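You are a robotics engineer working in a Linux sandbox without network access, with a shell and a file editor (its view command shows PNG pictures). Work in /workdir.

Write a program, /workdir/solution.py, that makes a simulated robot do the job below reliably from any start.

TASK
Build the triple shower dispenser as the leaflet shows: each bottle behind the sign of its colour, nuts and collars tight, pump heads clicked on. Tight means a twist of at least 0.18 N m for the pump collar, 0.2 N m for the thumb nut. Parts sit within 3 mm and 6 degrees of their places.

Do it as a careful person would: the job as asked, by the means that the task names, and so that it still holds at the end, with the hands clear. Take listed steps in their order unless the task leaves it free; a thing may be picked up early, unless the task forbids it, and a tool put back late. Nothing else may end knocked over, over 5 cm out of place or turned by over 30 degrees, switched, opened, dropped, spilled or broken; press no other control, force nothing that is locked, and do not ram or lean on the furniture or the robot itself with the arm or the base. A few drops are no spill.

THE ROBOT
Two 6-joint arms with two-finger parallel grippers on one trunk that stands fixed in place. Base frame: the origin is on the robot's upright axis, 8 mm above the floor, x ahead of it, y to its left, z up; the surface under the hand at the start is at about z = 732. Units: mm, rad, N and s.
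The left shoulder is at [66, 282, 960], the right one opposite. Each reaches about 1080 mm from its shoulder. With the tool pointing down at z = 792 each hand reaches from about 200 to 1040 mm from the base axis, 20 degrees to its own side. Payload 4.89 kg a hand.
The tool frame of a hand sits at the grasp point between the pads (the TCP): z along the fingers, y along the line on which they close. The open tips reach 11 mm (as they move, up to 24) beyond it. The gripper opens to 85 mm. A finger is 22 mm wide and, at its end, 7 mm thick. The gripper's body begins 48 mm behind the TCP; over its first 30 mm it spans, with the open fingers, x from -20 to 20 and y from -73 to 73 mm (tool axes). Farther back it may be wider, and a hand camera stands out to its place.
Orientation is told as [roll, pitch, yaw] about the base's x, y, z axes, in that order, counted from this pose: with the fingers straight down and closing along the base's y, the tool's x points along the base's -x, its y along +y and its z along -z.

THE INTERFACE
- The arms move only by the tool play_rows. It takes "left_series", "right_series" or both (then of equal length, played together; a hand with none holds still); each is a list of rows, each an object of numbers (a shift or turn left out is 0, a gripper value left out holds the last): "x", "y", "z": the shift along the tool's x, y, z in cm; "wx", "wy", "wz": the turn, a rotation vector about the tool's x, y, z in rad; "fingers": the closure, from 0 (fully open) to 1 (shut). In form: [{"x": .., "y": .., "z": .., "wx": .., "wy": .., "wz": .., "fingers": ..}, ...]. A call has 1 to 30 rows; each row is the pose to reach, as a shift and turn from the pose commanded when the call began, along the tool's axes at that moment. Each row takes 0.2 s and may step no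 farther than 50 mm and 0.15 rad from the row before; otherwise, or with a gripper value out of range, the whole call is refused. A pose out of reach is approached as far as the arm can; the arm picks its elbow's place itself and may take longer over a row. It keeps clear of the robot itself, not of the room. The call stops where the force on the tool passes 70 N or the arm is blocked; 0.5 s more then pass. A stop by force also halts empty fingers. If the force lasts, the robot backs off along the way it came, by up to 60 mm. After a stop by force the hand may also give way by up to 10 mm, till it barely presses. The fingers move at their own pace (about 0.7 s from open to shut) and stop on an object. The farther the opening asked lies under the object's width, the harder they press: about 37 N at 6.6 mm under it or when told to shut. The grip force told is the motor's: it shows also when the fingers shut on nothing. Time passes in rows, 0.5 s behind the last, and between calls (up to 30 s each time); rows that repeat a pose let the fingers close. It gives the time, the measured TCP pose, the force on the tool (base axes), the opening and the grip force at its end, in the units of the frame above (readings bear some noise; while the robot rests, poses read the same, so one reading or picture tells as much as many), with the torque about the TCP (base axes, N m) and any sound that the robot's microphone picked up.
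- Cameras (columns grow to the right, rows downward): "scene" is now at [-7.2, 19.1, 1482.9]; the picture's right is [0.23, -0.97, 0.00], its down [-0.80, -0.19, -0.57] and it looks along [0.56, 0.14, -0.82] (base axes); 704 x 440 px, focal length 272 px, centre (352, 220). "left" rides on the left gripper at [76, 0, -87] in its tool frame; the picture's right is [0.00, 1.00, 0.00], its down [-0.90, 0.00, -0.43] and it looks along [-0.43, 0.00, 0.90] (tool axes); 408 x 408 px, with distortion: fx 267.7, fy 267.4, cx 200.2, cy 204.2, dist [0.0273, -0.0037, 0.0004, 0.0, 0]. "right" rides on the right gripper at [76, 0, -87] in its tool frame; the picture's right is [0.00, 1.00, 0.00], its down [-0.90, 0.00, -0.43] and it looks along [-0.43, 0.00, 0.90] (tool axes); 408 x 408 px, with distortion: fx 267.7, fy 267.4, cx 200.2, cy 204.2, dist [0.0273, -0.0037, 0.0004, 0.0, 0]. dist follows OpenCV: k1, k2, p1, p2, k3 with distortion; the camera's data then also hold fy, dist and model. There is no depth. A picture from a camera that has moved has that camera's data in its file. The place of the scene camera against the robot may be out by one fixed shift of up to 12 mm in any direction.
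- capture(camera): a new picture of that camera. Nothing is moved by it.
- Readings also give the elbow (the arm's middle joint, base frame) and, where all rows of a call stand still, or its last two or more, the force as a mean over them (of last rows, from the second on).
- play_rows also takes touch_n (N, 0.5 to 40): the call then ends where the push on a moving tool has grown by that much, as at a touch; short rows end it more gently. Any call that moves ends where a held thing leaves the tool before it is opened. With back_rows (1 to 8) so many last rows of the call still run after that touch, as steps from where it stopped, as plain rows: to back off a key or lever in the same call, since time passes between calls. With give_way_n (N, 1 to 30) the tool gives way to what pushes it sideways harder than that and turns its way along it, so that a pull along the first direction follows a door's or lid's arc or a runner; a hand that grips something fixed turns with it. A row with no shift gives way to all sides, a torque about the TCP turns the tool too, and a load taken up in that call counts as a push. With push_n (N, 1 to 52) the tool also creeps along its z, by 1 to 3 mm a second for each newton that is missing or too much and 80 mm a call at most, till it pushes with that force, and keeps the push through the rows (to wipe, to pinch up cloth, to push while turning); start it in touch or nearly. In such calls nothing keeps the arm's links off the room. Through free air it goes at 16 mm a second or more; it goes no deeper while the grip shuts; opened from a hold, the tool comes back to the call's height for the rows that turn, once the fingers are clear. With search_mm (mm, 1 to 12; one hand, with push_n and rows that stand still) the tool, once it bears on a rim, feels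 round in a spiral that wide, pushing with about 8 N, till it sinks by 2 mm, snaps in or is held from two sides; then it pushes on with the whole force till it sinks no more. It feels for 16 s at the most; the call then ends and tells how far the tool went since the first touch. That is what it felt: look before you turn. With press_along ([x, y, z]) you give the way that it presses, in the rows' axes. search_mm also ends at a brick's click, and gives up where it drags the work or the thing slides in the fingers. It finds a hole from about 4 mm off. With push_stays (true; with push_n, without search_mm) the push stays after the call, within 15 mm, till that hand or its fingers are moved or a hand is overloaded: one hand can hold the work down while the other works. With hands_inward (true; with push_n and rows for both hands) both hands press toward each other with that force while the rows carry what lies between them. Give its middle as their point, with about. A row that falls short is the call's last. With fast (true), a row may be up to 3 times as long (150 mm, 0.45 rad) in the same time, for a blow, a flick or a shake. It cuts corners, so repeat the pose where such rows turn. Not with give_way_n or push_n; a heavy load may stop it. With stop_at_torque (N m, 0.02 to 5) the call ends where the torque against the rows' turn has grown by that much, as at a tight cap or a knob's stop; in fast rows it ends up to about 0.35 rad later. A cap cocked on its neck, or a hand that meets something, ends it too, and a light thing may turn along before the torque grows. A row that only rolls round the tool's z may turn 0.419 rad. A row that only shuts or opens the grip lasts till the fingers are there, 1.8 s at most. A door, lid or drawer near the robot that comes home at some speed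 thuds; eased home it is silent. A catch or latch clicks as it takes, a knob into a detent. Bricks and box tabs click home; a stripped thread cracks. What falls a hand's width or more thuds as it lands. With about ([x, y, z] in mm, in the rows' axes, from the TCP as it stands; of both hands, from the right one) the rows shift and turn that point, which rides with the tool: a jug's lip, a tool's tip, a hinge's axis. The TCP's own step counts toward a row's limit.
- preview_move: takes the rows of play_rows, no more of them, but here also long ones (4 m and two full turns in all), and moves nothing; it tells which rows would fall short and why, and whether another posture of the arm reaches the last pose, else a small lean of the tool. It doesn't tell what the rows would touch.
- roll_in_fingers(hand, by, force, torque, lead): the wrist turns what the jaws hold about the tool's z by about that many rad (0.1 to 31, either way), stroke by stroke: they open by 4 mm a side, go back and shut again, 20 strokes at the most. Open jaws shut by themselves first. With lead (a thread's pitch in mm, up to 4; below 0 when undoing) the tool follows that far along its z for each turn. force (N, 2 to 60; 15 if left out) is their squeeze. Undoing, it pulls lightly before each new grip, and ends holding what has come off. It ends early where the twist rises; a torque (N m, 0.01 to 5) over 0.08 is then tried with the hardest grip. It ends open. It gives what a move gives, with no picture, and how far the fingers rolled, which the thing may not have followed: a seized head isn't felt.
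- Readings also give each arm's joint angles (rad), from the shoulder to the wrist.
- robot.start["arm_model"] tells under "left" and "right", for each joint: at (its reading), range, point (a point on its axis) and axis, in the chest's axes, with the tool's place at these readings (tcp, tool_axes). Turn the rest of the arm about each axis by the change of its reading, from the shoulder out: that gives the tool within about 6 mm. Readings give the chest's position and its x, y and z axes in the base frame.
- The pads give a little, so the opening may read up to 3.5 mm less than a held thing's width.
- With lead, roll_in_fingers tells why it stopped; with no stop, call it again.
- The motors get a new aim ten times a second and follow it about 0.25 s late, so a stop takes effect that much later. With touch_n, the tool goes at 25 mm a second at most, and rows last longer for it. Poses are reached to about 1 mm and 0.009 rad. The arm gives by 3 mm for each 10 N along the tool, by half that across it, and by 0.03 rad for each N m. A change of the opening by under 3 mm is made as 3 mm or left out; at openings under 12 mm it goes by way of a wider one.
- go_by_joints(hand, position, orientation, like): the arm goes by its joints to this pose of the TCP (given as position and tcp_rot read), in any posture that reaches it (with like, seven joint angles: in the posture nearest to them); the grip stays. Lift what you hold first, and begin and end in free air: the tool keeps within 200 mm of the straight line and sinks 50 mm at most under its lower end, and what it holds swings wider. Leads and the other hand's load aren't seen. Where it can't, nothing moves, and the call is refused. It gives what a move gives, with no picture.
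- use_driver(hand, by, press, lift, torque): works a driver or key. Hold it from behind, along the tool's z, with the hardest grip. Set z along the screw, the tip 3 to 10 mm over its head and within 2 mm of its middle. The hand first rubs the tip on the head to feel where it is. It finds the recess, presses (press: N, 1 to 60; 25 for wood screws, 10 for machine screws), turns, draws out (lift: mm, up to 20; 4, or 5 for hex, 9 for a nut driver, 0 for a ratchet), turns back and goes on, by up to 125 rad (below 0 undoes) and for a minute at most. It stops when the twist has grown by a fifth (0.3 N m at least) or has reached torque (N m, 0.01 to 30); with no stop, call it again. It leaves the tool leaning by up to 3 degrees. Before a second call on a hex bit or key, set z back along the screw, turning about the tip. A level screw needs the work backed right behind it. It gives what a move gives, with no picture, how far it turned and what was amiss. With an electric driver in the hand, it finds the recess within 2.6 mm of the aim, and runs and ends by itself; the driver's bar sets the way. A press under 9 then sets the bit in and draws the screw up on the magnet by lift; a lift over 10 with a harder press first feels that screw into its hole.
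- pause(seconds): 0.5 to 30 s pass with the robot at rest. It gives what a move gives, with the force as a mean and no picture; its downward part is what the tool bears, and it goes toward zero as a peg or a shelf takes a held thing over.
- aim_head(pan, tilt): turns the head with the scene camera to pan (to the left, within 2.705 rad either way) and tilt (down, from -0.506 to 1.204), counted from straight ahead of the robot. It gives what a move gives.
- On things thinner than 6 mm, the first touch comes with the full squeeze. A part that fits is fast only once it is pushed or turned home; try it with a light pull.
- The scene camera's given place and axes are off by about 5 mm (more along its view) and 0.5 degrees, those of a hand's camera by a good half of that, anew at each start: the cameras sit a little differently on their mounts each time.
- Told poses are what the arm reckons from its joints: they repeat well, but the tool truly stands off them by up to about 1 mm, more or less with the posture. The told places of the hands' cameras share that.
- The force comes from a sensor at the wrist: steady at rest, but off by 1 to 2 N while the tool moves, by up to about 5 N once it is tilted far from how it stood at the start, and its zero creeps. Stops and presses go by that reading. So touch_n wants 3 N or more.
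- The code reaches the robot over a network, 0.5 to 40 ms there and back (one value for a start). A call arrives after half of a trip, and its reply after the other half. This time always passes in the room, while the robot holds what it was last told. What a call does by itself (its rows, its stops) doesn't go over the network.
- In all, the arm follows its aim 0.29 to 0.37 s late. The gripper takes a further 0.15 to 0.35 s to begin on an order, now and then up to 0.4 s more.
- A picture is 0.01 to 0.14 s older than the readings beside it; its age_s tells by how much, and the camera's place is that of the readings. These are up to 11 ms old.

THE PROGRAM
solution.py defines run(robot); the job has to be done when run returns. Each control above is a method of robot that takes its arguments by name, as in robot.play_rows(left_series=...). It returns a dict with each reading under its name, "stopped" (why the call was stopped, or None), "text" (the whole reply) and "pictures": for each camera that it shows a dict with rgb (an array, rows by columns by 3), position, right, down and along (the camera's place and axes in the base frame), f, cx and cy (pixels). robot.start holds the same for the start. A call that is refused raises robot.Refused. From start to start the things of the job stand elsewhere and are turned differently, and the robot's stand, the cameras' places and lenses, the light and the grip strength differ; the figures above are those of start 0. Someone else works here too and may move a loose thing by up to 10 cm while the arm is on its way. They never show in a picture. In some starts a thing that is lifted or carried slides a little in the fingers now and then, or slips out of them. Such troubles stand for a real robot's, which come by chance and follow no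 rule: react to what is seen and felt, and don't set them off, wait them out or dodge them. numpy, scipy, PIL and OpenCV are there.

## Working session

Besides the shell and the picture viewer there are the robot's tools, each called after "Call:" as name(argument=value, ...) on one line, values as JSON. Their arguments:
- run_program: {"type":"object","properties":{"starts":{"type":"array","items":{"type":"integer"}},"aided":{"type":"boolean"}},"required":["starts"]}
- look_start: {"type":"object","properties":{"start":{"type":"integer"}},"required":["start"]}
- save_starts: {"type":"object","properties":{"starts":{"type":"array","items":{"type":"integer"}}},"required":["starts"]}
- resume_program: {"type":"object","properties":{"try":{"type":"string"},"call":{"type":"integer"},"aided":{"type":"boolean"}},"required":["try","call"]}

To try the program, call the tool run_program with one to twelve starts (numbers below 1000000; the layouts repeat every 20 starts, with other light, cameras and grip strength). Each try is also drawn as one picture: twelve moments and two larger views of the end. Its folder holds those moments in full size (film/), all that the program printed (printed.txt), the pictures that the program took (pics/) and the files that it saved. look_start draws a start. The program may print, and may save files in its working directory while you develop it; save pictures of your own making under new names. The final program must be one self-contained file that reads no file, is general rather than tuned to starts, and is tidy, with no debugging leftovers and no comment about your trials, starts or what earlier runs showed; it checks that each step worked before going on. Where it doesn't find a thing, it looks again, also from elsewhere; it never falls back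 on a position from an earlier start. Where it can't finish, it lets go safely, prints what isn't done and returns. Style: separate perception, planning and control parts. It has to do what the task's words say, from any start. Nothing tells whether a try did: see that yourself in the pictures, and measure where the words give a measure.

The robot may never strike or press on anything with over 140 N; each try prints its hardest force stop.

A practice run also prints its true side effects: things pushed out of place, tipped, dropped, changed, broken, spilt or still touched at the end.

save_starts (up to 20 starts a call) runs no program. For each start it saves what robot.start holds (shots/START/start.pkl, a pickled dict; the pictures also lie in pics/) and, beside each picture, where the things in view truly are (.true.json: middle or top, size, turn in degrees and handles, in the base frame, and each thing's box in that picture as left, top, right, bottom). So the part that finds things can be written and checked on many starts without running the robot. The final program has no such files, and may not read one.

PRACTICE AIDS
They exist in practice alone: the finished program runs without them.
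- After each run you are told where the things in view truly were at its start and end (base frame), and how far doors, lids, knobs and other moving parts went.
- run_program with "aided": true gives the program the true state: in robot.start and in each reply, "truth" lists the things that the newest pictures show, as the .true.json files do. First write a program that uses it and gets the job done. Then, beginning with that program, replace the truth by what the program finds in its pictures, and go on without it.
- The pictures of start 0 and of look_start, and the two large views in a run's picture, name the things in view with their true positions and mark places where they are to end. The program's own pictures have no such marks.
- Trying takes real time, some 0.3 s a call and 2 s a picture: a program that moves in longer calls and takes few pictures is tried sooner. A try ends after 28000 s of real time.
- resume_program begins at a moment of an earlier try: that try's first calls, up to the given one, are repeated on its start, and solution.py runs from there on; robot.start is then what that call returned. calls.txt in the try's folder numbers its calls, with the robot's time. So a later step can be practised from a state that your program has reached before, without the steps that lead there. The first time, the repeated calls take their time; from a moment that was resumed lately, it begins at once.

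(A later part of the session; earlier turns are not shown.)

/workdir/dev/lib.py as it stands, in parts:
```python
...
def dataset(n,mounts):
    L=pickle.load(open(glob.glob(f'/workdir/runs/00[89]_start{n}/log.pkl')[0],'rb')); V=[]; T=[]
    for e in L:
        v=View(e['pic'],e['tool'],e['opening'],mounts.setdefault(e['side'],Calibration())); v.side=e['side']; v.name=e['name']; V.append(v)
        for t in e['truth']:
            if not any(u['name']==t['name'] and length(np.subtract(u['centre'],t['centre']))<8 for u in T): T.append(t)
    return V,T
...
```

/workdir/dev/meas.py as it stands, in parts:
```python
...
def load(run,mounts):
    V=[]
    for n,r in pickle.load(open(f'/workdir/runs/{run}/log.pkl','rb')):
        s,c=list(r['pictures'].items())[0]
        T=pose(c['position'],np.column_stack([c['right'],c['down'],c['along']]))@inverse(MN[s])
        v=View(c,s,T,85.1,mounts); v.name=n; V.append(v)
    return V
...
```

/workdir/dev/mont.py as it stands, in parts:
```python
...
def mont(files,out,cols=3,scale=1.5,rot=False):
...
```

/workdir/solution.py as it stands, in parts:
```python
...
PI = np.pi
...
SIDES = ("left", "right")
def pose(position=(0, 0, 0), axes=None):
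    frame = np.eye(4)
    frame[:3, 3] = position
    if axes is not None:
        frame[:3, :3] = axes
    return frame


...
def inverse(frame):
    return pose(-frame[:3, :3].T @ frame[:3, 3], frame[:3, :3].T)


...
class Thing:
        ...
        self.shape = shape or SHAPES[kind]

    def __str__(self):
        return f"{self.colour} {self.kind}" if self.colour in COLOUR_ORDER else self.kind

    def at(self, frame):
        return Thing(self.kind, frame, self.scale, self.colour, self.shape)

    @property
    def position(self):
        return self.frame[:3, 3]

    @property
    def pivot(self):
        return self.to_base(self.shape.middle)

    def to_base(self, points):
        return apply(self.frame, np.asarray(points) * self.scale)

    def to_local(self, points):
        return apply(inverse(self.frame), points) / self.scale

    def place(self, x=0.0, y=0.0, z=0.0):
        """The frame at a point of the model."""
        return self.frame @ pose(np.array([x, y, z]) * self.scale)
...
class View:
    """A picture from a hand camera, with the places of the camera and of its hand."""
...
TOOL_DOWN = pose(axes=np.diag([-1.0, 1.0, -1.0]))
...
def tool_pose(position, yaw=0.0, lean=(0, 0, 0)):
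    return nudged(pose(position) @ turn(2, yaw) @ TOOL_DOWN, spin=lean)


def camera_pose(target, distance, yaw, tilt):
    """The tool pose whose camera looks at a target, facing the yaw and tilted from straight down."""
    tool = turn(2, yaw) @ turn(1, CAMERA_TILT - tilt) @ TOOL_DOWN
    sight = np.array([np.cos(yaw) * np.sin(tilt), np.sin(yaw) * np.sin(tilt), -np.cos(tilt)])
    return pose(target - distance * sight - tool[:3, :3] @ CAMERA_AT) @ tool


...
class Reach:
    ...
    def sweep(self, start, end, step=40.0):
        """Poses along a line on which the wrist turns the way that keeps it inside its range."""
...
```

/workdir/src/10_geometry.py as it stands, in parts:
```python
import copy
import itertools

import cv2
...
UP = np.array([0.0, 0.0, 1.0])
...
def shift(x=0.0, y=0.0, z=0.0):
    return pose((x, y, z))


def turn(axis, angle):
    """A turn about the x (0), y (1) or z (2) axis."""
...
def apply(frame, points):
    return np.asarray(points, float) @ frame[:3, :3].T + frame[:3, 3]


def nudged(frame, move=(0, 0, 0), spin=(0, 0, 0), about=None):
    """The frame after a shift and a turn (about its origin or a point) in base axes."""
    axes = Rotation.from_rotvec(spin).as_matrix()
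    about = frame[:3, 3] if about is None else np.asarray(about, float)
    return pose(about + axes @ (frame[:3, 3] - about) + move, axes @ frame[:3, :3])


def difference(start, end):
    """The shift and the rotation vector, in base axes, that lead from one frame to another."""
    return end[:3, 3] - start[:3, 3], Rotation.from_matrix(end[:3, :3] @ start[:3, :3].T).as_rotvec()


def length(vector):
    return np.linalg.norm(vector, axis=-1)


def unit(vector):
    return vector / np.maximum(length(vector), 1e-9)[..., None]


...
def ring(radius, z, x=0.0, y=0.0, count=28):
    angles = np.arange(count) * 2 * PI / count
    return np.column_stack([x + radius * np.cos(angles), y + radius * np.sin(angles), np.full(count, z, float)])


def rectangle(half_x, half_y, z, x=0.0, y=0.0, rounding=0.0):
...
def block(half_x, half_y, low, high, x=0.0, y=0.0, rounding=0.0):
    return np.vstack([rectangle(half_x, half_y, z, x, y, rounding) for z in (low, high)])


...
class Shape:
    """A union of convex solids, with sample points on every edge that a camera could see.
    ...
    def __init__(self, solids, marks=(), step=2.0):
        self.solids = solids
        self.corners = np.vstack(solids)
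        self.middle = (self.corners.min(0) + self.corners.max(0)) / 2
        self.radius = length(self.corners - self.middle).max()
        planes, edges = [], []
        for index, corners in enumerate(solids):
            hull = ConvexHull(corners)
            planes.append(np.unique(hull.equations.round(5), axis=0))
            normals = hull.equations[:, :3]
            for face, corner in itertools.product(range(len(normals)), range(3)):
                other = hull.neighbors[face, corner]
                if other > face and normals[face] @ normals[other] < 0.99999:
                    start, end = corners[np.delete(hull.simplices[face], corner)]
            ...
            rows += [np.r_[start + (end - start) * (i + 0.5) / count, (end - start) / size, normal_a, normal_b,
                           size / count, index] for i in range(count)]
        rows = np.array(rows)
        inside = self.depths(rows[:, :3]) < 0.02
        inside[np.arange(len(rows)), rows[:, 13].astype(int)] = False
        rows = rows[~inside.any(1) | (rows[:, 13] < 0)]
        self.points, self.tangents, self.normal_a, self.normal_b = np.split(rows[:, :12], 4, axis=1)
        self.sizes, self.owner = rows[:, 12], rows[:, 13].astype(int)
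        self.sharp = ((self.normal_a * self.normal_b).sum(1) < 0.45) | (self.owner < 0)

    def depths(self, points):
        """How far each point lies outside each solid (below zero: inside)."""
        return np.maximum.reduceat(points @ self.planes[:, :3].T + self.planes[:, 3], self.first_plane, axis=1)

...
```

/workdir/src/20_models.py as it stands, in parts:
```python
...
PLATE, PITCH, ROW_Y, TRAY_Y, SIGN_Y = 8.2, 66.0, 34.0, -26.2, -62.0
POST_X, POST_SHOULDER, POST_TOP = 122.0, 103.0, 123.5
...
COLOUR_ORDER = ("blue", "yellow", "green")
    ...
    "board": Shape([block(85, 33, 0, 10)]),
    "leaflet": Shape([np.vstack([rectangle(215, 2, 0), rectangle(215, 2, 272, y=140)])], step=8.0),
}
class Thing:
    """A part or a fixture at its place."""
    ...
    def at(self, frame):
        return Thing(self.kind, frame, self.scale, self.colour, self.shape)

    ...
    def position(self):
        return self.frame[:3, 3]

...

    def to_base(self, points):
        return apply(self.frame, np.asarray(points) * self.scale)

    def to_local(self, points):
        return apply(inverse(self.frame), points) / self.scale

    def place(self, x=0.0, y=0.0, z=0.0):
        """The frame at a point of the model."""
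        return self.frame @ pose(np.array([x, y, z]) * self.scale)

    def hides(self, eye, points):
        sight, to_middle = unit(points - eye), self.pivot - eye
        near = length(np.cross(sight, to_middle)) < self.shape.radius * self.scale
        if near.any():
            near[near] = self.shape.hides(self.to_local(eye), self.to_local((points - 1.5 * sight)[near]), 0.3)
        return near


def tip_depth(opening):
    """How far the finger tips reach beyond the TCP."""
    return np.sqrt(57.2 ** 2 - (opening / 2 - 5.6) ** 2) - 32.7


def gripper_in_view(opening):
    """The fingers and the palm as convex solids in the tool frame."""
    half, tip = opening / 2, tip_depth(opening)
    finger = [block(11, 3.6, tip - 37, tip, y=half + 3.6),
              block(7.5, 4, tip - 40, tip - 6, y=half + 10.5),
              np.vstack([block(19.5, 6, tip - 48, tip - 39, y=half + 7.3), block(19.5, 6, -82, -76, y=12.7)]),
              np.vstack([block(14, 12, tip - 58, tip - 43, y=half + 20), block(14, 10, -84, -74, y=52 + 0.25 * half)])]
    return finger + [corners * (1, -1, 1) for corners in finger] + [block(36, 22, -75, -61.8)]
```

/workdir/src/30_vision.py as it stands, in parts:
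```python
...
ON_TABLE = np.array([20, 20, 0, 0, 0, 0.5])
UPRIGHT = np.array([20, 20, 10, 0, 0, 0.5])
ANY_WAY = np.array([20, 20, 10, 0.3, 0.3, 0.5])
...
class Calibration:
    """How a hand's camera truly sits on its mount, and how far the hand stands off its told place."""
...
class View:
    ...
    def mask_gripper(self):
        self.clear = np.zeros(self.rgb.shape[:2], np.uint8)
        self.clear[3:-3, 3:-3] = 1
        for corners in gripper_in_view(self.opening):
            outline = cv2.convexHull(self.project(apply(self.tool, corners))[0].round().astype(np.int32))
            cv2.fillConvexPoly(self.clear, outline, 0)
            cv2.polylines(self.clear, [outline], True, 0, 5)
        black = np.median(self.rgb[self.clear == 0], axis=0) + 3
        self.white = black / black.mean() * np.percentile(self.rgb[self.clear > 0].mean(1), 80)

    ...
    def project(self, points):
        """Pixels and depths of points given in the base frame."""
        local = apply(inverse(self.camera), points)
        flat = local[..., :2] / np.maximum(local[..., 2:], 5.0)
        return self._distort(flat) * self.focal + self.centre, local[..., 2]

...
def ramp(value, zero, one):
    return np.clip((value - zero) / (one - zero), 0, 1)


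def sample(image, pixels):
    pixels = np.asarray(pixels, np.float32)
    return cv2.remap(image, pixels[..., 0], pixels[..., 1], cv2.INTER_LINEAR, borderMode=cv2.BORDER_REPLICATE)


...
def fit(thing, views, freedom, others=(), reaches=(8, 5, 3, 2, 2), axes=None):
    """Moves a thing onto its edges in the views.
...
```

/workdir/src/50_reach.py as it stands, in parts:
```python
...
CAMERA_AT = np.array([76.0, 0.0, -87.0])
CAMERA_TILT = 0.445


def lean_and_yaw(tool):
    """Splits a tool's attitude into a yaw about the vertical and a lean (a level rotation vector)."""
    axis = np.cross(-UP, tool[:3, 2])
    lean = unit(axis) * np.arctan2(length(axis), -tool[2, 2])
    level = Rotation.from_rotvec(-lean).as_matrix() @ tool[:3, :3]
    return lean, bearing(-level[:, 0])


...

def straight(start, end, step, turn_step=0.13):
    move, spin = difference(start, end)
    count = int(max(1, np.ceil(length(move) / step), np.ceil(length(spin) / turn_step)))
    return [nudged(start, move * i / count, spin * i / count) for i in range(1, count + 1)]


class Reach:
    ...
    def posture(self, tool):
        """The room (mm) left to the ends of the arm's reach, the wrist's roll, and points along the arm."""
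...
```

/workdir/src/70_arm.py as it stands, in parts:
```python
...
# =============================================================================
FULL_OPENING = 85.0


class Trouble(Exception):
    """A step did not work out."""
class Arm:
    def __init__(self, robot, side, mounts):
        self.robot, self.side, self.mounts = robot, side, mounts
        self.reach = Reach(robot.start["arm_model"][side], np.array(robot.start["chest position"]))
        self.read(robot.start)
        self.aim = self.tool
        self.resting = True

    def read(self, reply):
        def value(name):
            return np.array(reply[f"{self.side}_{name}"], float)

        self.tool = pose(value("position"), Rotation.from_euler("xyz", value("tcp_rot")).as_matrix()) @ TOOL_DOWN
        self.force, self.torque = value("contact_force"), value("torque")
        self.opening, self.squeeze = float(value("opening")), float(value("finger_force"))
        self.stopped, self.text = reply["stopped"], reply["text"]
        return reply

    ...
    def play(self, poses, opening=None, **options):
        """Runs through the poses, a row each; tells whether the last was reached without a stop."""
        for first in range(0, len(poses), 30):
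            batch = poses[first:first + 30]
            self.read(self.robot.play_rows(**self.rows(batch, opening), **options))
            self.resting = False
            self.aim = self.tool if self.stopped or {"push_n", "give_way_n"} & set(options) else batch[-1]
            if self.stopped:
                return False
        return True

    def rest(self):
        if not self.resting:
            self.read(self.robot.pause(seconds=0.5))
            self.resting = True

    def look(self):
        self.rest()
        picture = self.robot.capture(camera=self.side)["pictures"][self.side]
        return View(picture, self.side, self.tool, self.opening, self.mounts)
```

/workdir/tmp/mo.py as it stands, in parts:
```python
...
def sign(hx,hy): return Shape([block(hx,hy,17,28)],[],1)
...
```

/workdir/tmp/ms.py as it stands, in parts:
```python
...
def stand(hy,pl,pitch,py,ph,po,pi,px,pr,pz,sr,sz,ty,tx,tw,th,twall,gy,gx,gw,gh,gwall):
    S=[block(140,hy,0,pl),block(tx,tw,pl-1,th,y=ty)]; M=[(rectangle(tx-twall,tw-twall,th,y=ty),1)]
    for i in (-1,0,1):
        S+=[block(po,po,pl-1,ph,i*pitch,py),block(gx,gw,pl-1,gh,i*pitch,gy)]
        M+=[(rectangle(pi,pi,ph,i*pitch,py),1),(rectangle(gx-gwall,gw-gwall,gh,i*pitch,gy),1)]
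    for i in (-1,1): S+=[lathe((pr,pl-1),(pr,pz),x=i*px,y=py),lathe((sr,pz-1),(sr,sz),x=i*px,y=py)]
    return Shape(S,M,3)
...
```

View /workdir/tmp/m.png

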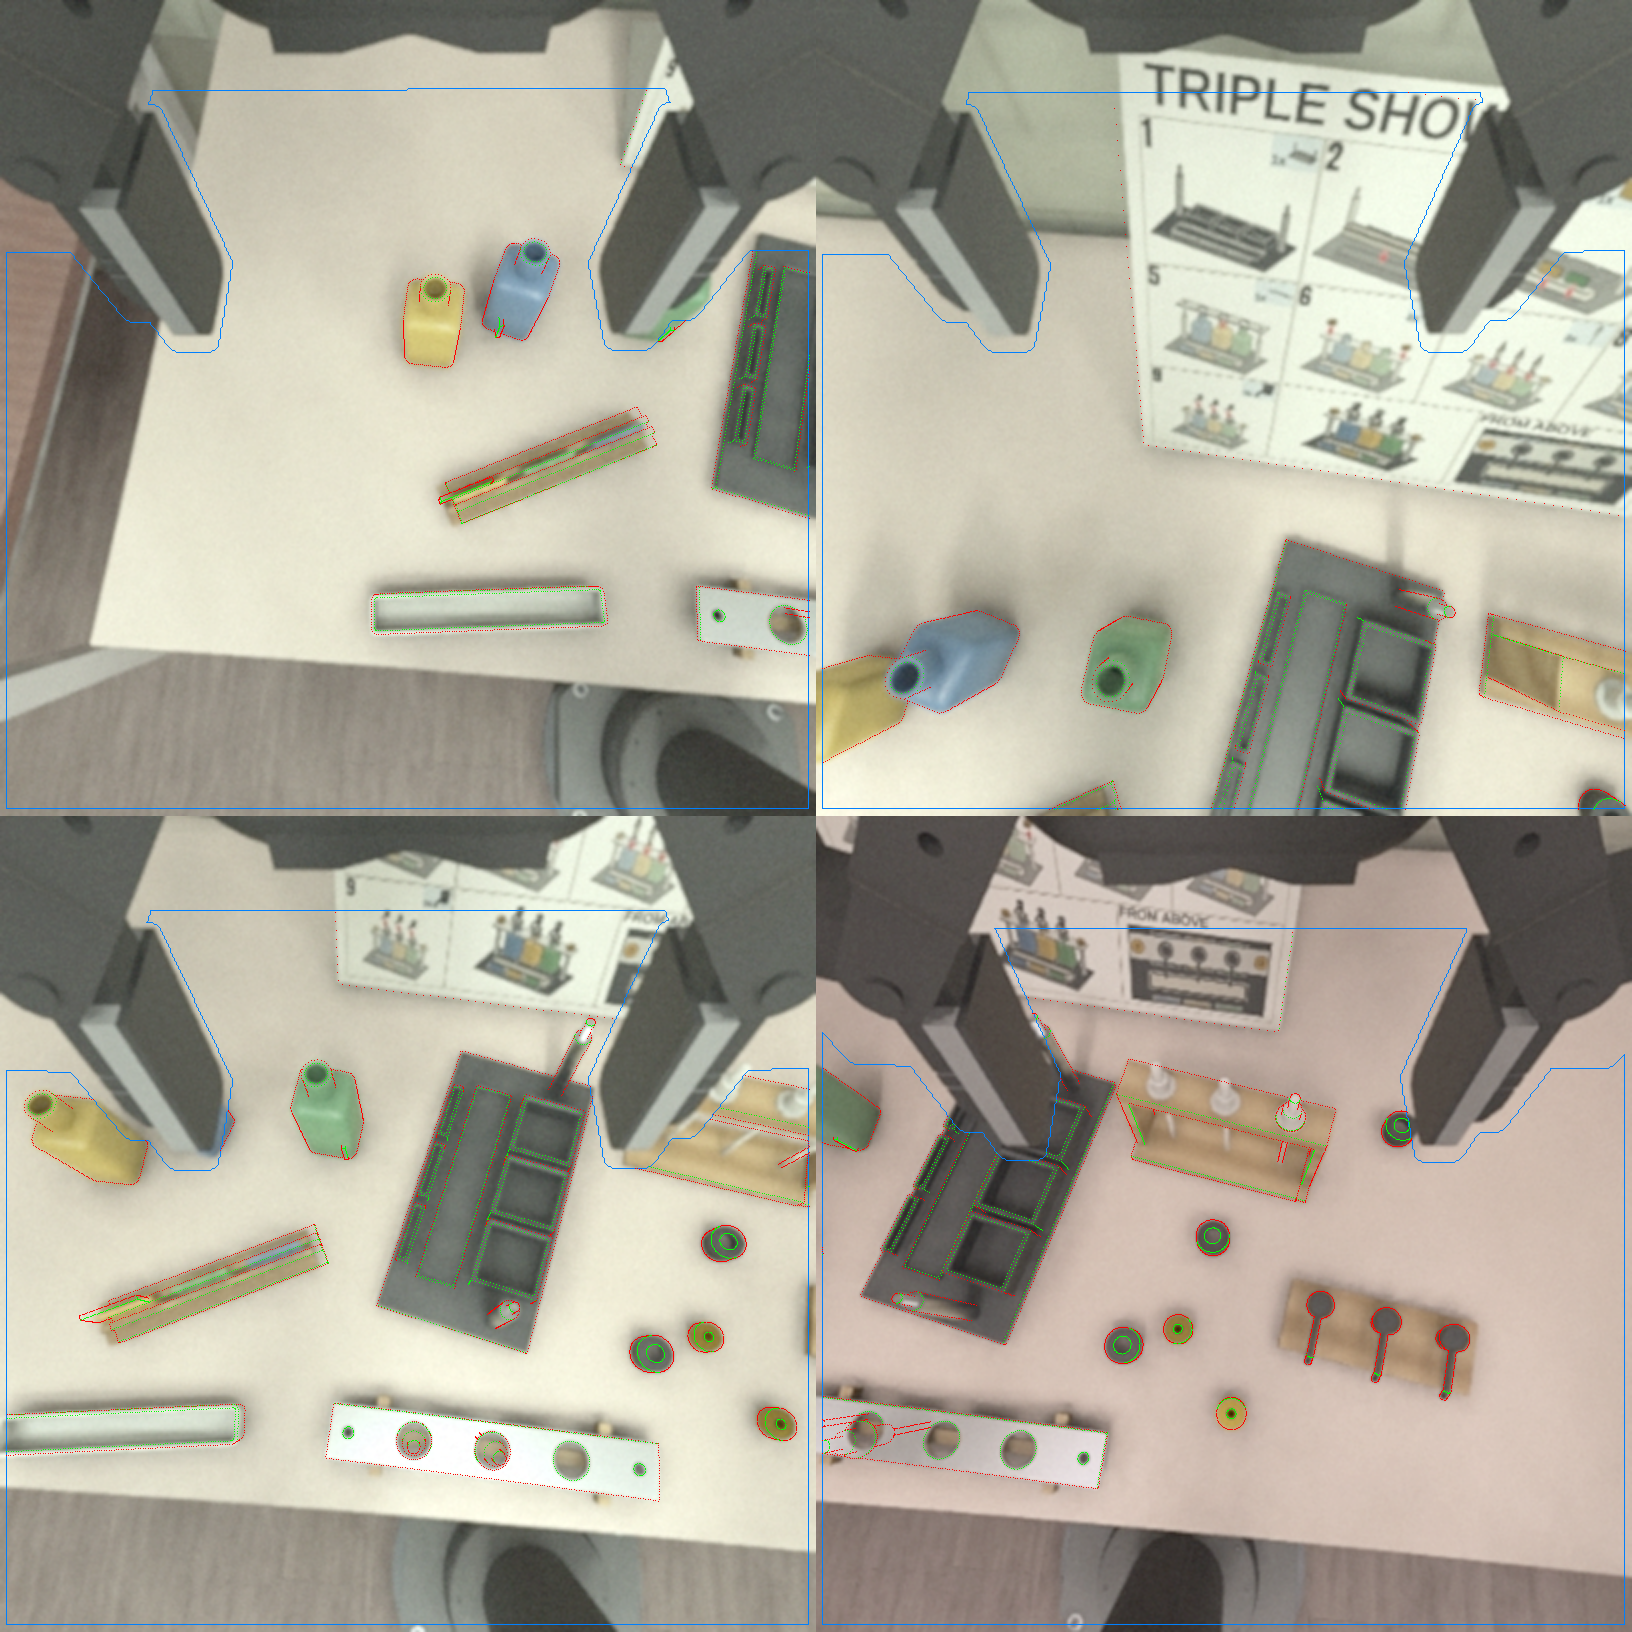

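```bash
cd /workdir && python3 - <<'EOF'
p='/workdir/src/70_arm.py'; s=open(p).read()
s=s.replace('''    def __init__(self, robot, side, mounts):
        self.robot, self.side, self.mounts = robot, side, mounts
''','''    def __init__(self, robot, side):
        self.robot, self.side, self.calibration = robot, side, Calibration()
''').replace('''        self.tool = pose(value("position"), Rotation.from_euler("xyz", value("tcp_rot")).as_matrix()) @ TOOL_DOWN
''','''        self.told = pose(value("position"), Rotation.from_euler("xyz", value("tcp_rot")).as_matrix()) @ TOOL_DOWN
''').replace("View(picture, self.side, self.tool, self.opening, self.mounts)","View(picture, self.told, self.opening, self.calibration)")
s=s.replace("self.aim = self.tool\n","self.told_aim = self.told\n").replace('''            self.aim = self.tool if self.stopped or {"push_n", "give_way_n"} & set(options) else batch[-1]
''','''            yielded = self.stopped or {"push_n", "give_way_n"} & set(options)
            self.told_aim = self.told if yielded else inverse(self.calibration.offset) @ batch[-1]
''').replace('''    def read(self, reply):''','''    @property
    def tool(self):
        return self.calibration.offset @ self.told

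    @property
    def aim(self):
        return self.calibration.offset @ self.told_aim

    def read(self, reply):''')
open(p,'w').write(s)
EOF
cat > dev/build.sh <<'EOF'
#!/bin/bash
# usage: dev/build.sh [extra dev files]  -> solution.py
cd /workdir; cat src/*.py "$@" > solution.py; python3 -m pyflakes solution.py 2>/dev/null || python3 -m py_compile solution.py; rm -rf __pycache__
EOF
chmod +x dev/build.sh
cat > dev/e7.py <<'EOF'
import pickle
def run(robot):
    arms={s:Arm(robot,s) for s in SIDES}; LOG=[]; L,R=arms['left'],arms['right']
    def snap(a,name):
        a.rest(); r=robot.capture(camera=a.side); LOG.append(dict(name=name,side=a.side,pic=r['pictures'][a.side],tool=a.tool,opening=a.opening,other=L.tool,oo=L.opening))
    def go(a,T,o=None):
        if not a.play(a.reach.sweep(a.aim,T),o): print('STOP',a.stopped)
        a.rest()
    c=np.array([560,120,950.])
    go(L,tool_pose(c,PI/2))
    go(R,camera_pose(c+[0,0,50],300,PI/2-0.0,PI/2-0.1))
    for yaw,o in ((PI/2,85),(PI/2,36),(PI/2,8),(-PI/2,30),(0,30),(-PI/4,30)):
        go(L,tool_pose(c,yaw)); L.play([L.aim],o); L.rest(); snap(R,'g')
    go(L,tool_pose(c,PI/2),30)
    go(R,camera_pose(c+[0,0,0],190,PI/2-0.0,PI/2-0.1)); snap(R,'g')
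    pickle.dump(LOG,open('log.pkl','wb'))
EOF
dev/build.sh dev/e7.py
```

```text
(no output)
```

Call:
run_program(starts=[0], aided=true)

```text
start 0: the program ran to its end; ended at 48 s after 39 calls; force stops 0; side effects: none; picture: runs/010_start0/film.png
truly, at the start (base frame, mm): dispenser stand middle [545.0, 126.0, 792.0], turned 162.0 degrees; drip tray middle [338.0, 440.0, 742.0], turned -88.0 degrees; square bottle middle [610.0, 404.0, 789.0], turned -111.0 degrees; shampoo sign middle [481.0, 322.0, 752.0], turned -69.0 degrees; pump insert middle [594.0, -42.0, 805.0], turned -105.0 degrees; square bottle middle [580.0, 483.0, 789.0], turned -97.0 degrees; conditioner sign middle [434.0, 444.0, 752.0], turned -69.0 degrees; pump insert middle [581.0, -93.0, 805.0], turned -105.0 degrees; square bottle middle [606.0, 275.0, 789.0], turned -100.0 degrees; body wash sign middle [458.0, 383.0, 752.0], turned -69.0 degrees; pump insert middle [567.0, -145.0, 805.0], turned -105.0 degrees; locking bar middle [320.0, 138.0, 750.0], turned -97.0 degrees; pump collar middle [395.0, -4.0, 740.0], turned 82.0 degrees; pump head middle [410.0, -170.0, 754.0], turned -104.0 degrees; pump collar middle [492.0, -81.0, 740.0], turned 50.0 degrees; pump head middle [397.0, -226.0, 754.0], turned -104.0 degrees
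truly, at the end (base frame, mm): dispenser stand middle [545.0, 126.0, 792.0], turned 162.0 degrees; drip tray middle [338.0, 440.0, 742.0], turned -88.0 degrees; square bottle middle [610.0, 404.0, 789.0], turned -111.0 degrees; shampoo sign middle [481.0, 322.0, 752.0], turned -69.0 degrees; pump insert middle [594.0, -42.0, 805.0], turned -105.0 degrees; square bottle middle [580.0, 483.0, 789.0], turned -97.0 degrees; conditioner sign middle [434.0, 444.0, 752.0], turned -69.0 degrees; pump insert middle [581.0, -93.0, 805.0], turned -105.0 degrees; square bottle middle [606.0, 275.0, 789.0], turned -100.0 degrees; body wash sign middle [458.0, 383.0, 752.0], turned -69.0 degrees; pump insert middle [567.0, -145.0, 805.0], turned -105.0 degrees; locking bar middle [320.0, 138.0, 750.0], turned -97.0 degrees; pump collar middle [395.0, -4.0, 740.0], turned 82.0 degrees; pump head middle [410.0, -170.0, 754.0], turned -104.0 degrees; pump collar middle [492.0, -81.0, 740.0], turned 50.0 degrees; pump head middle [397.0, -226.0, 754.0], turned -104.0 degrees
```

```bash
cd /workdir && cat > tmp/b.py <<'EOF'
exec(open('/workdir/dev/lib.py').read())
C=pickle.load(open('tmp/cal.pkl','rb')); mounts=C[0][0]
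L=pickle.load(open('runs/010_start0/log.pkl','rb')); ims=[]
for i,e in enumerate(L):
    v=View(e['pic'],e['tool'],e['opening'],mounts['right']); T=mounts['left'].offset@e['other']
    eye=apply(inverse(T),v.eye); k=2.5 if i<6 else 5
    us,zs=(np.arange(-130,130,1/k),np.arange(-200,40,1/k)) if i<6 else (np.arange(-65,65,1/k),np.arange(-85,35,1/k))
    if i==4: P=np.stack(np.broadcast_arrays(us[None],np.sign(eye[1])*20,zs[:,None]),-1)
    else: P=np.stack(np.broadcast_arrays(np.sign(eye[0])*9,us[None],zs[:,None]),-1)
    im=(255*(sample(v.rgb,v.project(apply(T,P))[0])/255)**.55).astype(np.uint8)[...,::-1].copy()
    for u in range(-130,130,10):
        for z in range(-200,40,10): cv2.circle(im,(int((u-us[0])*k),int((z-zs[0])*k)),2 if u%50==0 and z%50==0 else 1,(0,0,255) if u and z else (0,255,0),-1)
    if i!=5: ims.append(im)
mont(ims,'tmp/m.png',3,1)
EOF
python3 tmp/b.py
```

```text
(no output)
```

View /workdir/tmp/m.png

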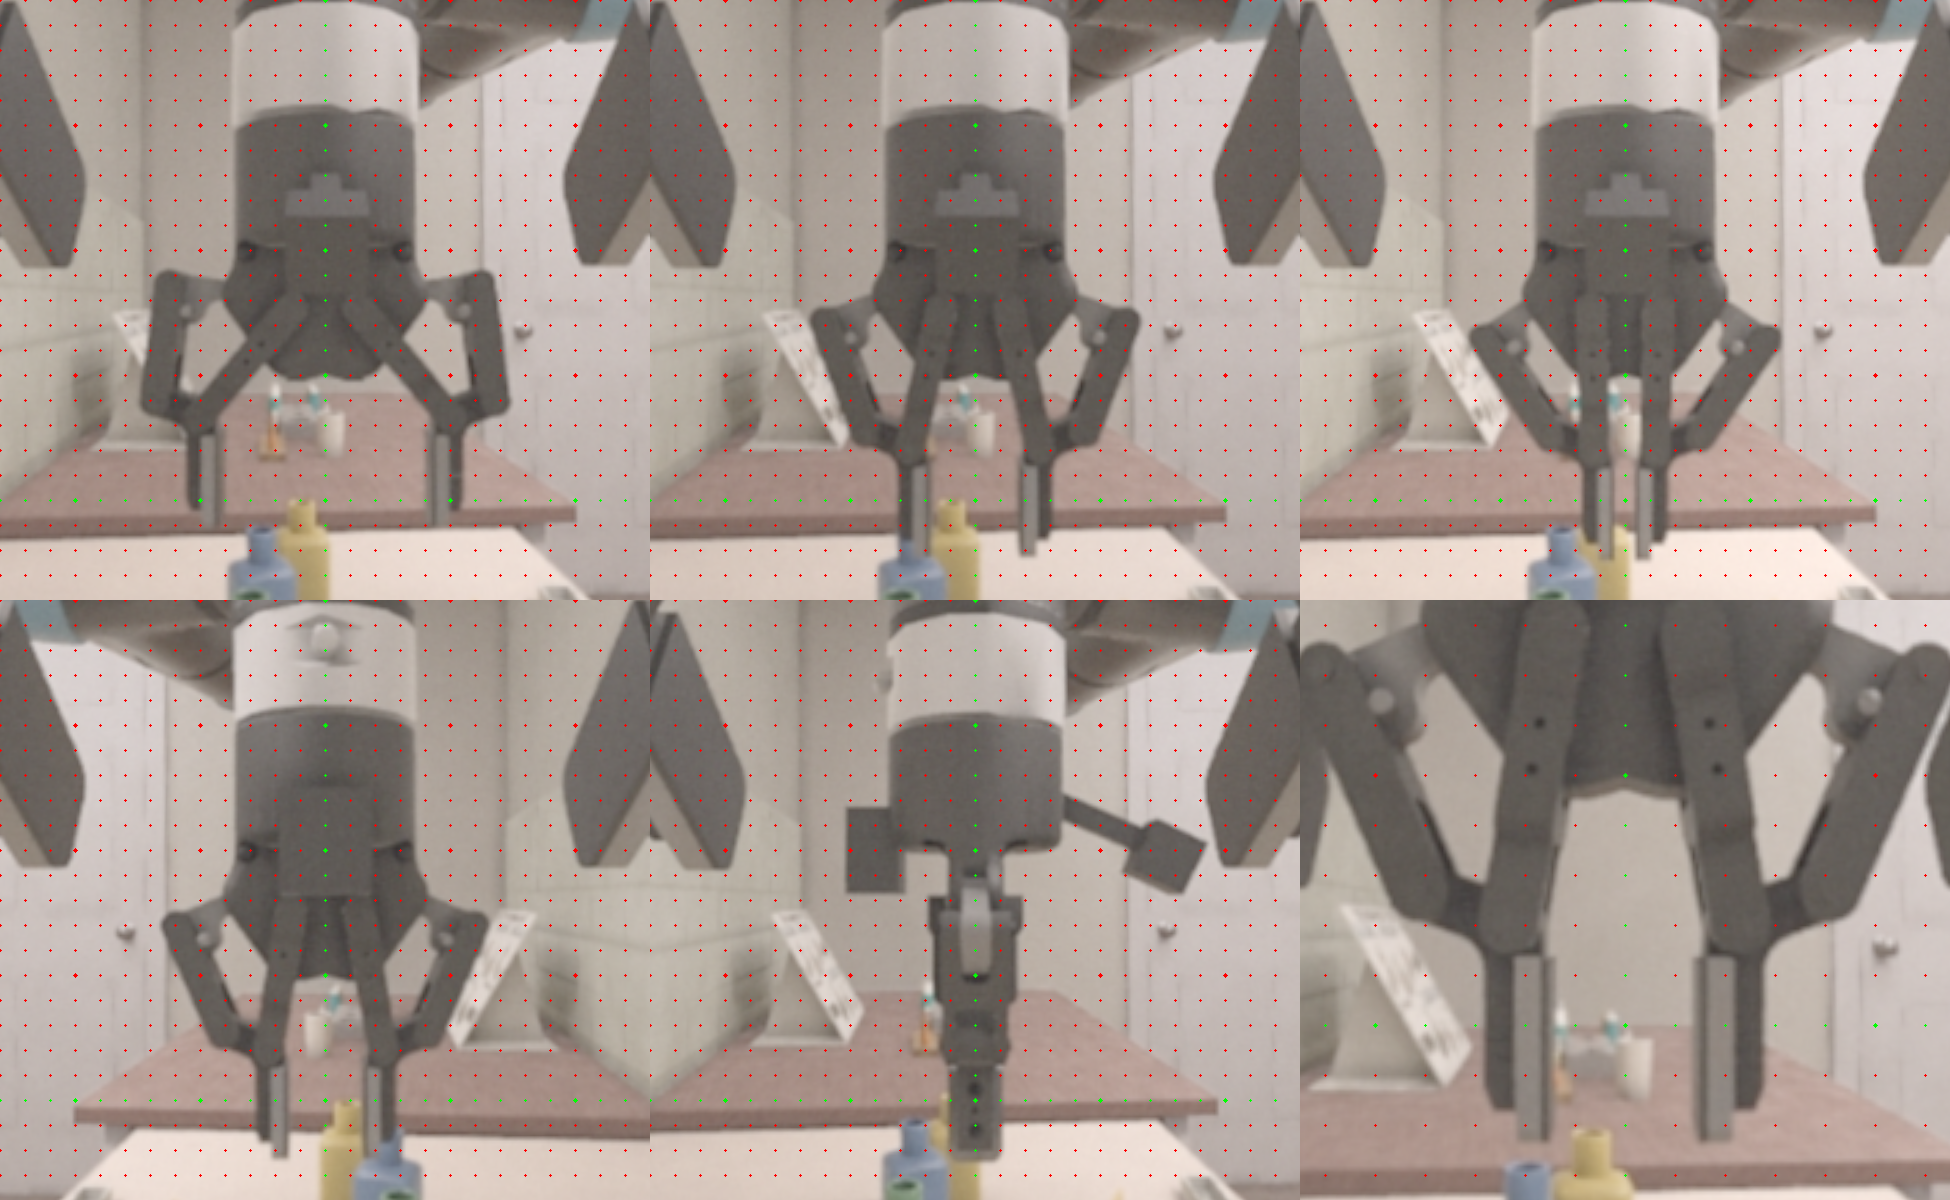

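```bash
cd /workdir && python3 - <<'EOF'
p='/workdir/src/10_geometry.py'; s=open(p).read()
s=s.replace("import copy\n","import copy\nimport functools\n")
s=s.replace('''        self.middle = (self.corners.min(0) + self.corners.max(0)) / 2
''','''        self.middle = (self.corners.min(0) + self.corners.max(0)) / 2
        self.half = np.ptp(self.corners, axis=0) / 2
''')
s=s.replace('''(self.owner < 0)

''','''(self.owner < 0)
        points = np.vstack([self.corners, self.points])
        self.sparse = points[np.unique((points / 4).round(), axis=0, return_index=True)[1]]

''')
open(p,'w').write(s)
p='/workdir/src/20_models.py'; s=open(p).read()
a=s.index('def gripper_in_view')
s=s[:a]+'''def fingers_and_palm(opening):
    """Convex solids in the tool frame."""
    half, tip = opening / 2, tip_depth(opening)
    finger = [block(11, 3.7, tip - 37, tip, y=half + 3.7),
              block(7.5, 3, tip - 40, tip - 6, y=half + 10),
              np.vstack([block(19.5, 6, tip - 48, tip - 38, y=half + 7.3), block(19.5, 6, -82, -76, y=12.7)]),
              np.vstack([block(14, 12, tip - 56, tip - 43, y=half + 20),
                         block(14, 12, -74 - 0.4 * half, -62 - 0.4 * half, y=50 + 0.2 * half)])]
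    palm = np.vstack([rectangle(15, 21, -48), rectangle(17, 42, -78)])
    return finger + [corners * (1, -1, 1) for corners in finger] + [palm]


@functools.cache
def hand_shape(opening):
    wrist = [block(17, 42, -101, -77), np.vstack([ring(42, z, count=12) for z in (-290, -100)])]
    camera = np.vstack([block(17, 16, -113, -83, x=76), block(4, 8, -124, -112, x=36)])
    return Shape(fingers_and_palm(opening) + wrist + [camera, block(12, 19, -118, -83, x=-41)], step=5.0)


def hand(tool, opening):
    return Thing("hand", tool, 1.0, shape=hand_shape(2 * round(opening / 2)))


'''
s=s.replace('''    def hides(self, eye, points):
        sight, to''','''    def distance_to(self, points, cap=20.0):
        """The least distance to the points (below zero: one lies inside), where it is less than the cap."""
        local = self.to_local(points)
        local = local[(abs(local - self.shape.middle) < self.shape.half + cap).all(1)]
        return min(cap, self.shape.depths(local).min() * self.scale) if len(local) else cap

    def gap(self, other, cap=20.0):
        beyond = np.maximum(abs(self.to_local(other.pivot) - self.shape.middle) - self.shape.half, 0)
        if length(beyond) * self.scale > other.shape.radius * other.scale + cap:
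            return cap
        return min(a.distance_to(b.to_base(b.shape.sparse), cap) for a, b in ((self, other), (other, self)))

    def hides(self, eye, points):
        sight, to''')
s=s.replace('''    def to_base(self, points):''','''    @property
    def heights(self):
        """The heights of the lowest and the highest point."""
        heights = self.shape.corners @ self.frame[2, :3] * self.scale + self.frame[2, 3]
        return heights.min(), heights.max()

    def to_base(self, points):''')
s=s.replace("rectangle(215, 2, 0), rectangle(215, 2, 272, y=140)","rectangle(212, 2, 0), rectangle(212, 2, 272, y=140)")
open(p,'w').write(s)
p='/workdir/src/30_vision.py'; s=open(p).read()
s=s.replace("gripper_in_view","fingers_and_palm")
open(p,'w').write(s)
EOF
cat > src/60_plan.py <<'EOF'
class Scene:
    """The table and all that is known to be on it."""

    def __init__(self, stand):
        self.stand, self.things = stand, [stand]

    @property
    def level(self):
        return self.stand.position[2]

    def all(self, kind):
        return [thing for thing in self.things if thing.kind == kind]

    def clearance(self, body, ignore=(), cap=20.0):
        gaps = [body.gap(thing, cap) - 10 * (thing.kind == "leaflet") if thing.kind != "leaflet" else
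                body.gap(thing, cap + 10) - 10 for thing in self.things if thing not in ignore]
        return min(gaps + [cap, body.heights[0] - self.level])

    def arm_clearance(self, reach, tool, opening, ignore=(), cap=20.0):
        """The clearance of a hand and its wrist; below zero where the pose is out of reach."""
        room, _, joints = reach.posture(tool)
        if room < 4:
            return -100.0
        wrist = min([thing.distance_to(joints, cap + 65) - 65 for thing in self.all("leaflet")] + [cap])
        return min(wrist, self.clearance(hand(tool, opening), ignore, cap))


def raised(frame, height):
    return shift(z=height) @ frame


def plan_path(scene, reach, start, end, opening, load=None):
    """The lowest free way between two tool poses. The load is a thing that the hand holds at the start."""
    def clearance(tool):
        free = scene.arm_clearance(reach, tool, opening, [load])
        return min(free, scene.clearance(load.at(tool @ inverse(start) @ load.frame), [load])) if load else free

    def over(tool, height, pull):
        toward = (reach.base + (480, -0.2 * reach.base[1], 0) - tool[:3, 3]) * (1, 1, 0)
        return nudged(tool, unit(toward) * min(pull, length(toward)) + UP * (height - tool[2, 3]))

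    def free(tool):
        needed = min(18, *(least - 0.5 + 0.1 * length(tool[:3, 3] - near[:3, 3]) for least, near in ends))
        return clearance(tool) >= needed

    ends = [(clearance(start), start), (max(clearance(end), 0), end)]
    for pull, rise in itertools.product((0, 50, 120, 300), range(0, 330, 30)):
        height = max(start[2, 3], end[2, 3]) + rise
        corners = [start, over(start, height, pull), over(end, height, pull), end]
        legs = [(a, b) for a, b in zip(corners, corners[1:]) if not np.allclose(a, b, atol=1e-3)]
        if all(free(tool) for leg in legs[1:] + legs[:1] for tool in reach.sweep(*leg, 25.0)):
            return [tool for leg in legs for tool in eased(reach.sweep(*leg), leg[0])]
    return None


def eased(poses, start):
    """A line of poses with a gentle start and end."""
    poses = straight(start, poses[0], np.inf, np.inf, 2) + poses[1:]
    return poses[:-1] + straight(poses[-2], poses[-1], np.inf, np.inf, 2) + poses[-1:]


def plan_view(scene, reach, target, distance, yaw, tilt=0.4):
    """A free tool pose whose camera looks at the target, as near as may be to the wished direction."""
    options = itertools.product(np.arange(-8, 8) * PI / 8, (-0.3, 0, 0.25, 0.5, 0.75), (0, 40, 90, 160))
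    for swing, lean, back in sorted(options, key=lambda o: abs(o[0]) + 2 * abs(o[1]) + o[2] / 70):
        tool = camera_pose(target, distance + back, yaw + swing, tilt + lean)
        if reach.room(tool) > 15 and scene.arm_clearance(reach, tool, FULL_OPENING) >= 20:
            return tool
    return None


ROUND = np.arange(24) * PI / 12
ACROSS, ALONG = np.array([0, PI]), np.array([0.5 * PI, 1.5 * PI])
# Where a part may be pinched: point, turns about its axis, width, reach of the tips beyond the point, cost.
PINCHES = {
    "tray": [((x, y, 15), ACROSS, 2.8, 6, abs(x) / 40) for x in (0, -45, 45) for y in (-14.5, 14.5)]
    + [((x, 0, 11), ACROSS, 31.8, 6, 3) for x in (-45, 0, 45)],
    "sign": [((0, 0, 22), ACROSS, 4, 7, 0), ((0, 0, 18), ALONG, 49.8, 5, 3), ((0, 0, 8), ALONG, 49.8, 5, 3)],
    "bottle": [((0, 0, 106), ROUND, 24.6, 13, 0)] + [((0, 0, z), ROUND[::6], 49.4, 12, 2) for z in (70, 35)],
    "bar": [((x, 0, 2.5), ACROSS, 43.4, 6, abs(x) / 15) for x in (0, -33, 33)],
    "nut": [((0, 0, 10.5), ROUND, 26, 6.5, 0)],
    "collar": [((0, 0, 10), ROUND, 31.8, 6.5, 0)],
    "insert": [((0, 0, 111), ROUND, 15.3, 5.5, 0), ((0, 0, 84), ROUND, 14, 7, 2)],
    "head": [((0, 0, 19.5), ALONG, 23.6, 9, 0), ((0, 0, 19.5), np.r_[ALONG - 0.45, ALONG + 0.45], 23.6, 9, 1),
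             ((0, 0, 5), ROUND, 18.4, 5, 3)],
}
PLAY = 11.0


class Grasp:
    """A pose of the tool in a part's frame."""

    def __init__(self, frame, width, tilt, cost):
        self.frame, self.width, self.tilt, self.cost = frame, width, tilt, cost
        self.opening = width + PLAY


@functools.cache
def grasps(kind, scale):
    found = []
    for point, turns, width, bite, cost in PINCHES[kind]:
        tilts = np.radians(np.arange(-165, 181, 15))
        for angle, tilt, shorter in itertools.product(turns, tilts[(abs(tilts) < 1.1) | (width > 3)], (0, 2.5, 5)):
            frame = (pose(np.array(point) * scale) @ turn(2, angle) @ turn(1, tilt) @ TOOL_DOWN
                     @ shift(z=bite * scale - shorter - tip_depth(width * scale)))
            found.append(Grasp(frame, width * scale, tilt, cost + 0.5 * shorter))
    return found


def pose_cost(reach, tool):
    """How awkward a tool pose is; infinite where it is out of reach or the fingers do not point down enough."""
    if tool[2, 2] > -0.4:
        return np.inf
    room, roll, _ = reach.posture(tool)
    if room < 6:
        return np.inf
    return 2 * np.arccos(min(-tool[2, 2], 1)) + 4 * abs(tool[2, 1]) + 0.1 * abs(roll) + ramp(room, 50, 6)


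EOF
python3 - <<'EOF'
p='/workdir/src/50_reach.py'; s=open(p).read()
s=s.replace('''def straight(start, end, step, turn_step=0.13):
    move, spin = difference(start, end)
    count = int(max(1, ''','''def straight(start, end, step, turn_step=0.13, least=1):
    move, spin = difference(start, end)
    count = int(max(least, ''').replace("CAMERA_TILT = 0.445\n","CAMERA_TILT = 0.445\nFULL_OPENING = 85.0\n")
open(p,'w').write(s)
p='/workdir/src/70_arm.py'; s=open(p).read()
s=s.replace("FULL_OPENING = 85.0\n\n\n","")
open(p,'w').write(s)
p='/workdir/src/60_plan.py'; s=open(p).read()
s=s.replace('''body.gap(thing, cap) - 10 * (thing.kind == "leaflet") if thing.kind != "leaflet" else
                body.gap(thing, cap + 10) - 10 for thing''','''body.gap(thing, cap + 10) - 10 if thing.kind == "leaflet" else body.gap(thing, cap)
                for thing''')
open(p,'w').write(s)
EOF
cat > dev/e8.py <<'EOF'
import pickle,base64,time,traceback
np.set_printoptions(suppress=True,precision=2,linewidth=200)
LOG=[]
class X:
    def __init__(s,robot,state):
        s.robot=robot; cal,things,model,chest,s.k=state
        robot.start.setdefault('arm_model',model); robot.start.setdefault('chest position',chest)
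        s.arms={k:Arm(robot,k) for k in SIDES}
        for k in SIDES: s.arms[k].calibration.mount,s.arms[k].calibration.offset=cal[k]
        T=[Thing(*t) for t in things]; s.scene=Scene(T[0]); s.scene.things=T; s.state=state
    def save(s,k):
        pickle.dump((s.state[0],[(t.kind,t.frame,t.scale,t.colour) for t in s.scene.things],s.state[2],s.state[3],k),open(f'state{k}.pkl','wb'))
        print('STATE',k,'t',s.robot.pause(seconds=0.5)['t'])
    def go(s,a,T,load=None):
        p=plan_path(s.scene,a.reach,a.aim,T,a.opening,load)
        if p is None: raise Trouble('no path')
        rel=inverse(a.tool)@load.frame if load else None
        if not a.play(p): raise Trouble(a.text)
        a.rest()
        if load: load.frame=a.tool@rel
    def line(s,a,T,step=10,**o):
        ok=a.play(straight(a.aim,T,step),**o); why=a.stopped; txt=a.text; a.rest()
        if 'sound' in txt or 'hear' in txt: print('   TEXT',txt[-200:])
        return why
    def fingers(s,a,o): a.play([a.aim],o); a.rest()
    def look(s,a,tag):
        v=a.look(); v.tag=tag; return v
    def keep(s,views,things):
        for v in views:
            w=copy.copy(v); w.rgb=v.rgb.astype(np.uint8); w.calibration=dict(v.calibration.__dict__); LOG.append((w.__dict__,[(t.kind,t.frame.copy(),t.scale,t.colour) for t in things]))
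    def use(s,side):
        o=s.arms[SIDES[side=='left']]; g=1 if o.side=='left' else -1; P=tool_pose([380,g*700,1130],g*0.8)
        if length(o.aim[:3,3]-P[:3,3])>10: s.go(o,P)
        return s.arms[side]
    def choose(s,t,goals,side):
        a=s.arms[side]; C=[]
        for g in grasps(t.kind,t.scale):
            if abs(g.tilt)>0.01: continue
            c=g.cost+pose_cost(a.reach,t.frame@g.frame)
            if c<99: C+=[(c+pose_cost(a.reach,G@g.frame),g,G) for G in goals]
        for c,g,G in sorted(C,key=lambda c:c[0]):
            cl=[s.scene.arm_clearance(a.reach,F@g.frame,g.opening,[t]) for F in (t.frame,G)]
            if min(cl)>1: print('  grasp cost %.2f'%c,np.array(cl)); return g,G
        raise Trouble('no grasp')
    def pick(s,t,goals,side,lift):
        a=s.use(side); O=s.scene.things; print('==',t)
        g,G=s.choose(t,goals,side); H=t.frame@g.frame@shift(z=-45)
        top=(t.frame@g.frame@shift(z=20))[:3,3]
        s.go(a,plan_view(s.scene,a.reach,top,170+t.shape.radius*.8,lean_and_yaw(H)[1]+1.6)); v1=s.look(a,'side')
        s.go(a,H); v2=s.look(a,'hover'); f0=t.frame
        q=fit(t,[v1,v2],UPRIGHT*(1,1,1,1,1,t.kind not in('nut','collar','insert')),O); print('  fit %.2f'%q,*difference(f0,t.frame),'z',(t.position[2]-s.scene.level)/t.scale); s.keep([v1,v2],[t])
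        s.fingers(a,g.opening); T=t.frame@g.frame
        s.line(a,T@shift(z=-25)); w=s.line(a,T,5,touch_n=5); print('  at grasp',w,*difference(T,a.tool),a.force)
        s.fingers(a,0); print('  closed',a.opening,g.width,a.squeeze,a.force,*difference(T,a.tool))
        rel=inverse(a.tool)@t.frame; ideal=inverse(g.frame); rel[1,3]=ideal[1,3]; t.frame=a.tool@rel
        w=s.line(a,raised(a.aim,lift)); t.frame=a.tool@rel; print('  lifted',w,a.opening,a.force)
        s.inhand(a,t); return a,g,G
    def inhand(s,a,t):
        v=s.look(a,'held'); u=t.at(t.frame); q=fit(u,[v],[2,.5,2,.02,.05,.05],s.scene.things[:0],(5,3,2,2),a.tool[:3,:3]); R=a.tool[:3,:3]
        print('  inhand %.2f'%q,(u.pivot-t.pivot)@R,np.degrees(difference(t.frame,u.frame)[1]@R)); s.keep([v],[u,s.scene.stand]); return v
    def hover(s,a,t,G,h):
        rel=inverse(a.tool)@t.frame; T=G@inverse(rel); s.go(a,raised(T,h),t); v=s.inhand(a,t)
        u=s.scene.stand.at(s.scene.stand.frame); q=fit(u,[v],ON_TABLE,s.scene.things[1:],(3,2,2)); print('  stand %.2f'%q,*difference(s.scene.stand.frame,u.frame))
        return T
    def settle(s,a,T):
        s.line(a,T)
        for i in range(3):
            d,r=difference(a.tool,T); print('   off',d,np.degrees(r))
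            if length(d[:2])<0.25: break
            s.line(a,nudged(a.aim,d*(1,1,0),r))
    def leave(s,a,t,g,G):
        s.fingers(a,g.opening); s.line(a,a.aim@shift(z=-50)); s.fingers(a,85); t.frame=G
        v=s.look(a,'placed'); s.go(a,plan_view(s.scene,a.reach,t.to_base([0,0,t.shape.corners[:,2].max()]),170+t.shape.radius*.8,lean_and_yaw(a.aim)[1]+1.6,0.6)); v2=s.look(a,'placed2')
        q=fit(t,[v,v2],ANY_WAY*(.2,.2,.3,.1,.1,.2*(t.kind not in('nut','collar','insert'))),s.scene.things,(5,3,2,2)); d,r=difference(G,t.frame); print('  placed %.2f'%q,d,np.degrees(r),'local',s.scene.stand.to_local(t.position)); s.keep([v,v2],[t,s.scene.stand])
    def put(s,t,goals,side,lift,depth):
        a,g,G=s.pick(t,goals,side,lift); T=s.hover(a,t,G,depth+25); s.settle(a,raised(T,depth+3))
        w=s.line(a,raised(a.aim,-depth-6),3,touch_n=4); print('  down',w,*difference(T,a.tool),a.force); s.leave(a,t,g,G)
def run(robot):
    x=X(robot,pickle.loads(base64.b64decode(STATE)))
    try: steps(x)
    except Exception: print(traceback.format_exc())
    pickle.dump(LOG,open('log.pkl','wb'))
EOF
cat > dev/e8a.py <<'EOF'
def steps(x):
    S=x.scene; st=S.stand; k=0; rnd=lambda F,n:[F@turn(2,i*2*PI/n) for i in range(n)]
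    col=lambda kind,i:[t for t in S.all(kind) if t.colour==COLOUR_ORDER[i]][0]
    todo=[(S.all('tray')[0],rnd(st.place(0,TRAY_Y,PLATE),2),'left',30,4)]
    todo+=[(col('sign',i),[st.place((i-1)*PITCH,SIGN_Y,PLATE)],'left',35,10) for i in range(3)]
    todo+=[(col('bottle',i),rnd(st.place((i-1)*PITCH,ROW_Y,PLATE),4),'left',30,25) for i in range(3)]
    todo+=[(S.all('bar')[0],rnd(st.place(0,ROW_Y,POST_SHOULDER),2),'left',30,21)]
    for k,t in enumerate(todo):
        if k>=x.k: x.put(*t); x.save(k+1)
EOF
cat > dev/mkstate.py <<'EOF'
exec(open('/workdir/dev/lib.py').read())
import base64
if sys.argv[1].endswith('.pkl'): st=pickle.load(open(sys.argv[1],'rb'))
else:
    n=int(sys.argv[1]); m,f,sc=pickle.load(open('tmp/cal.pkl','rb'))[n]; V,T=dataset(n,m)
    F=[t for t in pickle.load(open(f'tmp/found{n}.pkl','rb')) if t[0] not in('sign','insert','board')]
    for t in T:
        fr=shift(*t['centre'][:2],t['foot_top_z'][0])@turn(2,np.radians(t['yaw']))
        if t['name'].endswith('sign'): F.append(('sign',fr,sc,{'s':'blue','c':'yellow','b':'green'}[t['name'][0]]))
        if t['name']=='pump insert': F.append(('insert',fr,sc,None))
    s0=pickle.load(open(f'shots/{n}/start.pkl','rb'))
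    st=({k:(m[k].mount,m[k].offset) for k in m},F,s0['arm_model'],s0['chest position'],0)
open('tmp/state.py','w').write('STATE=%r\n'%base64.b64encode(pickle.dumps(st)))
EOF
python3 dev/mkstate.py 0 && dev/build.sh tmp/state.py dev/e8.py dev/e8a.py
```

```text
(no output)
```

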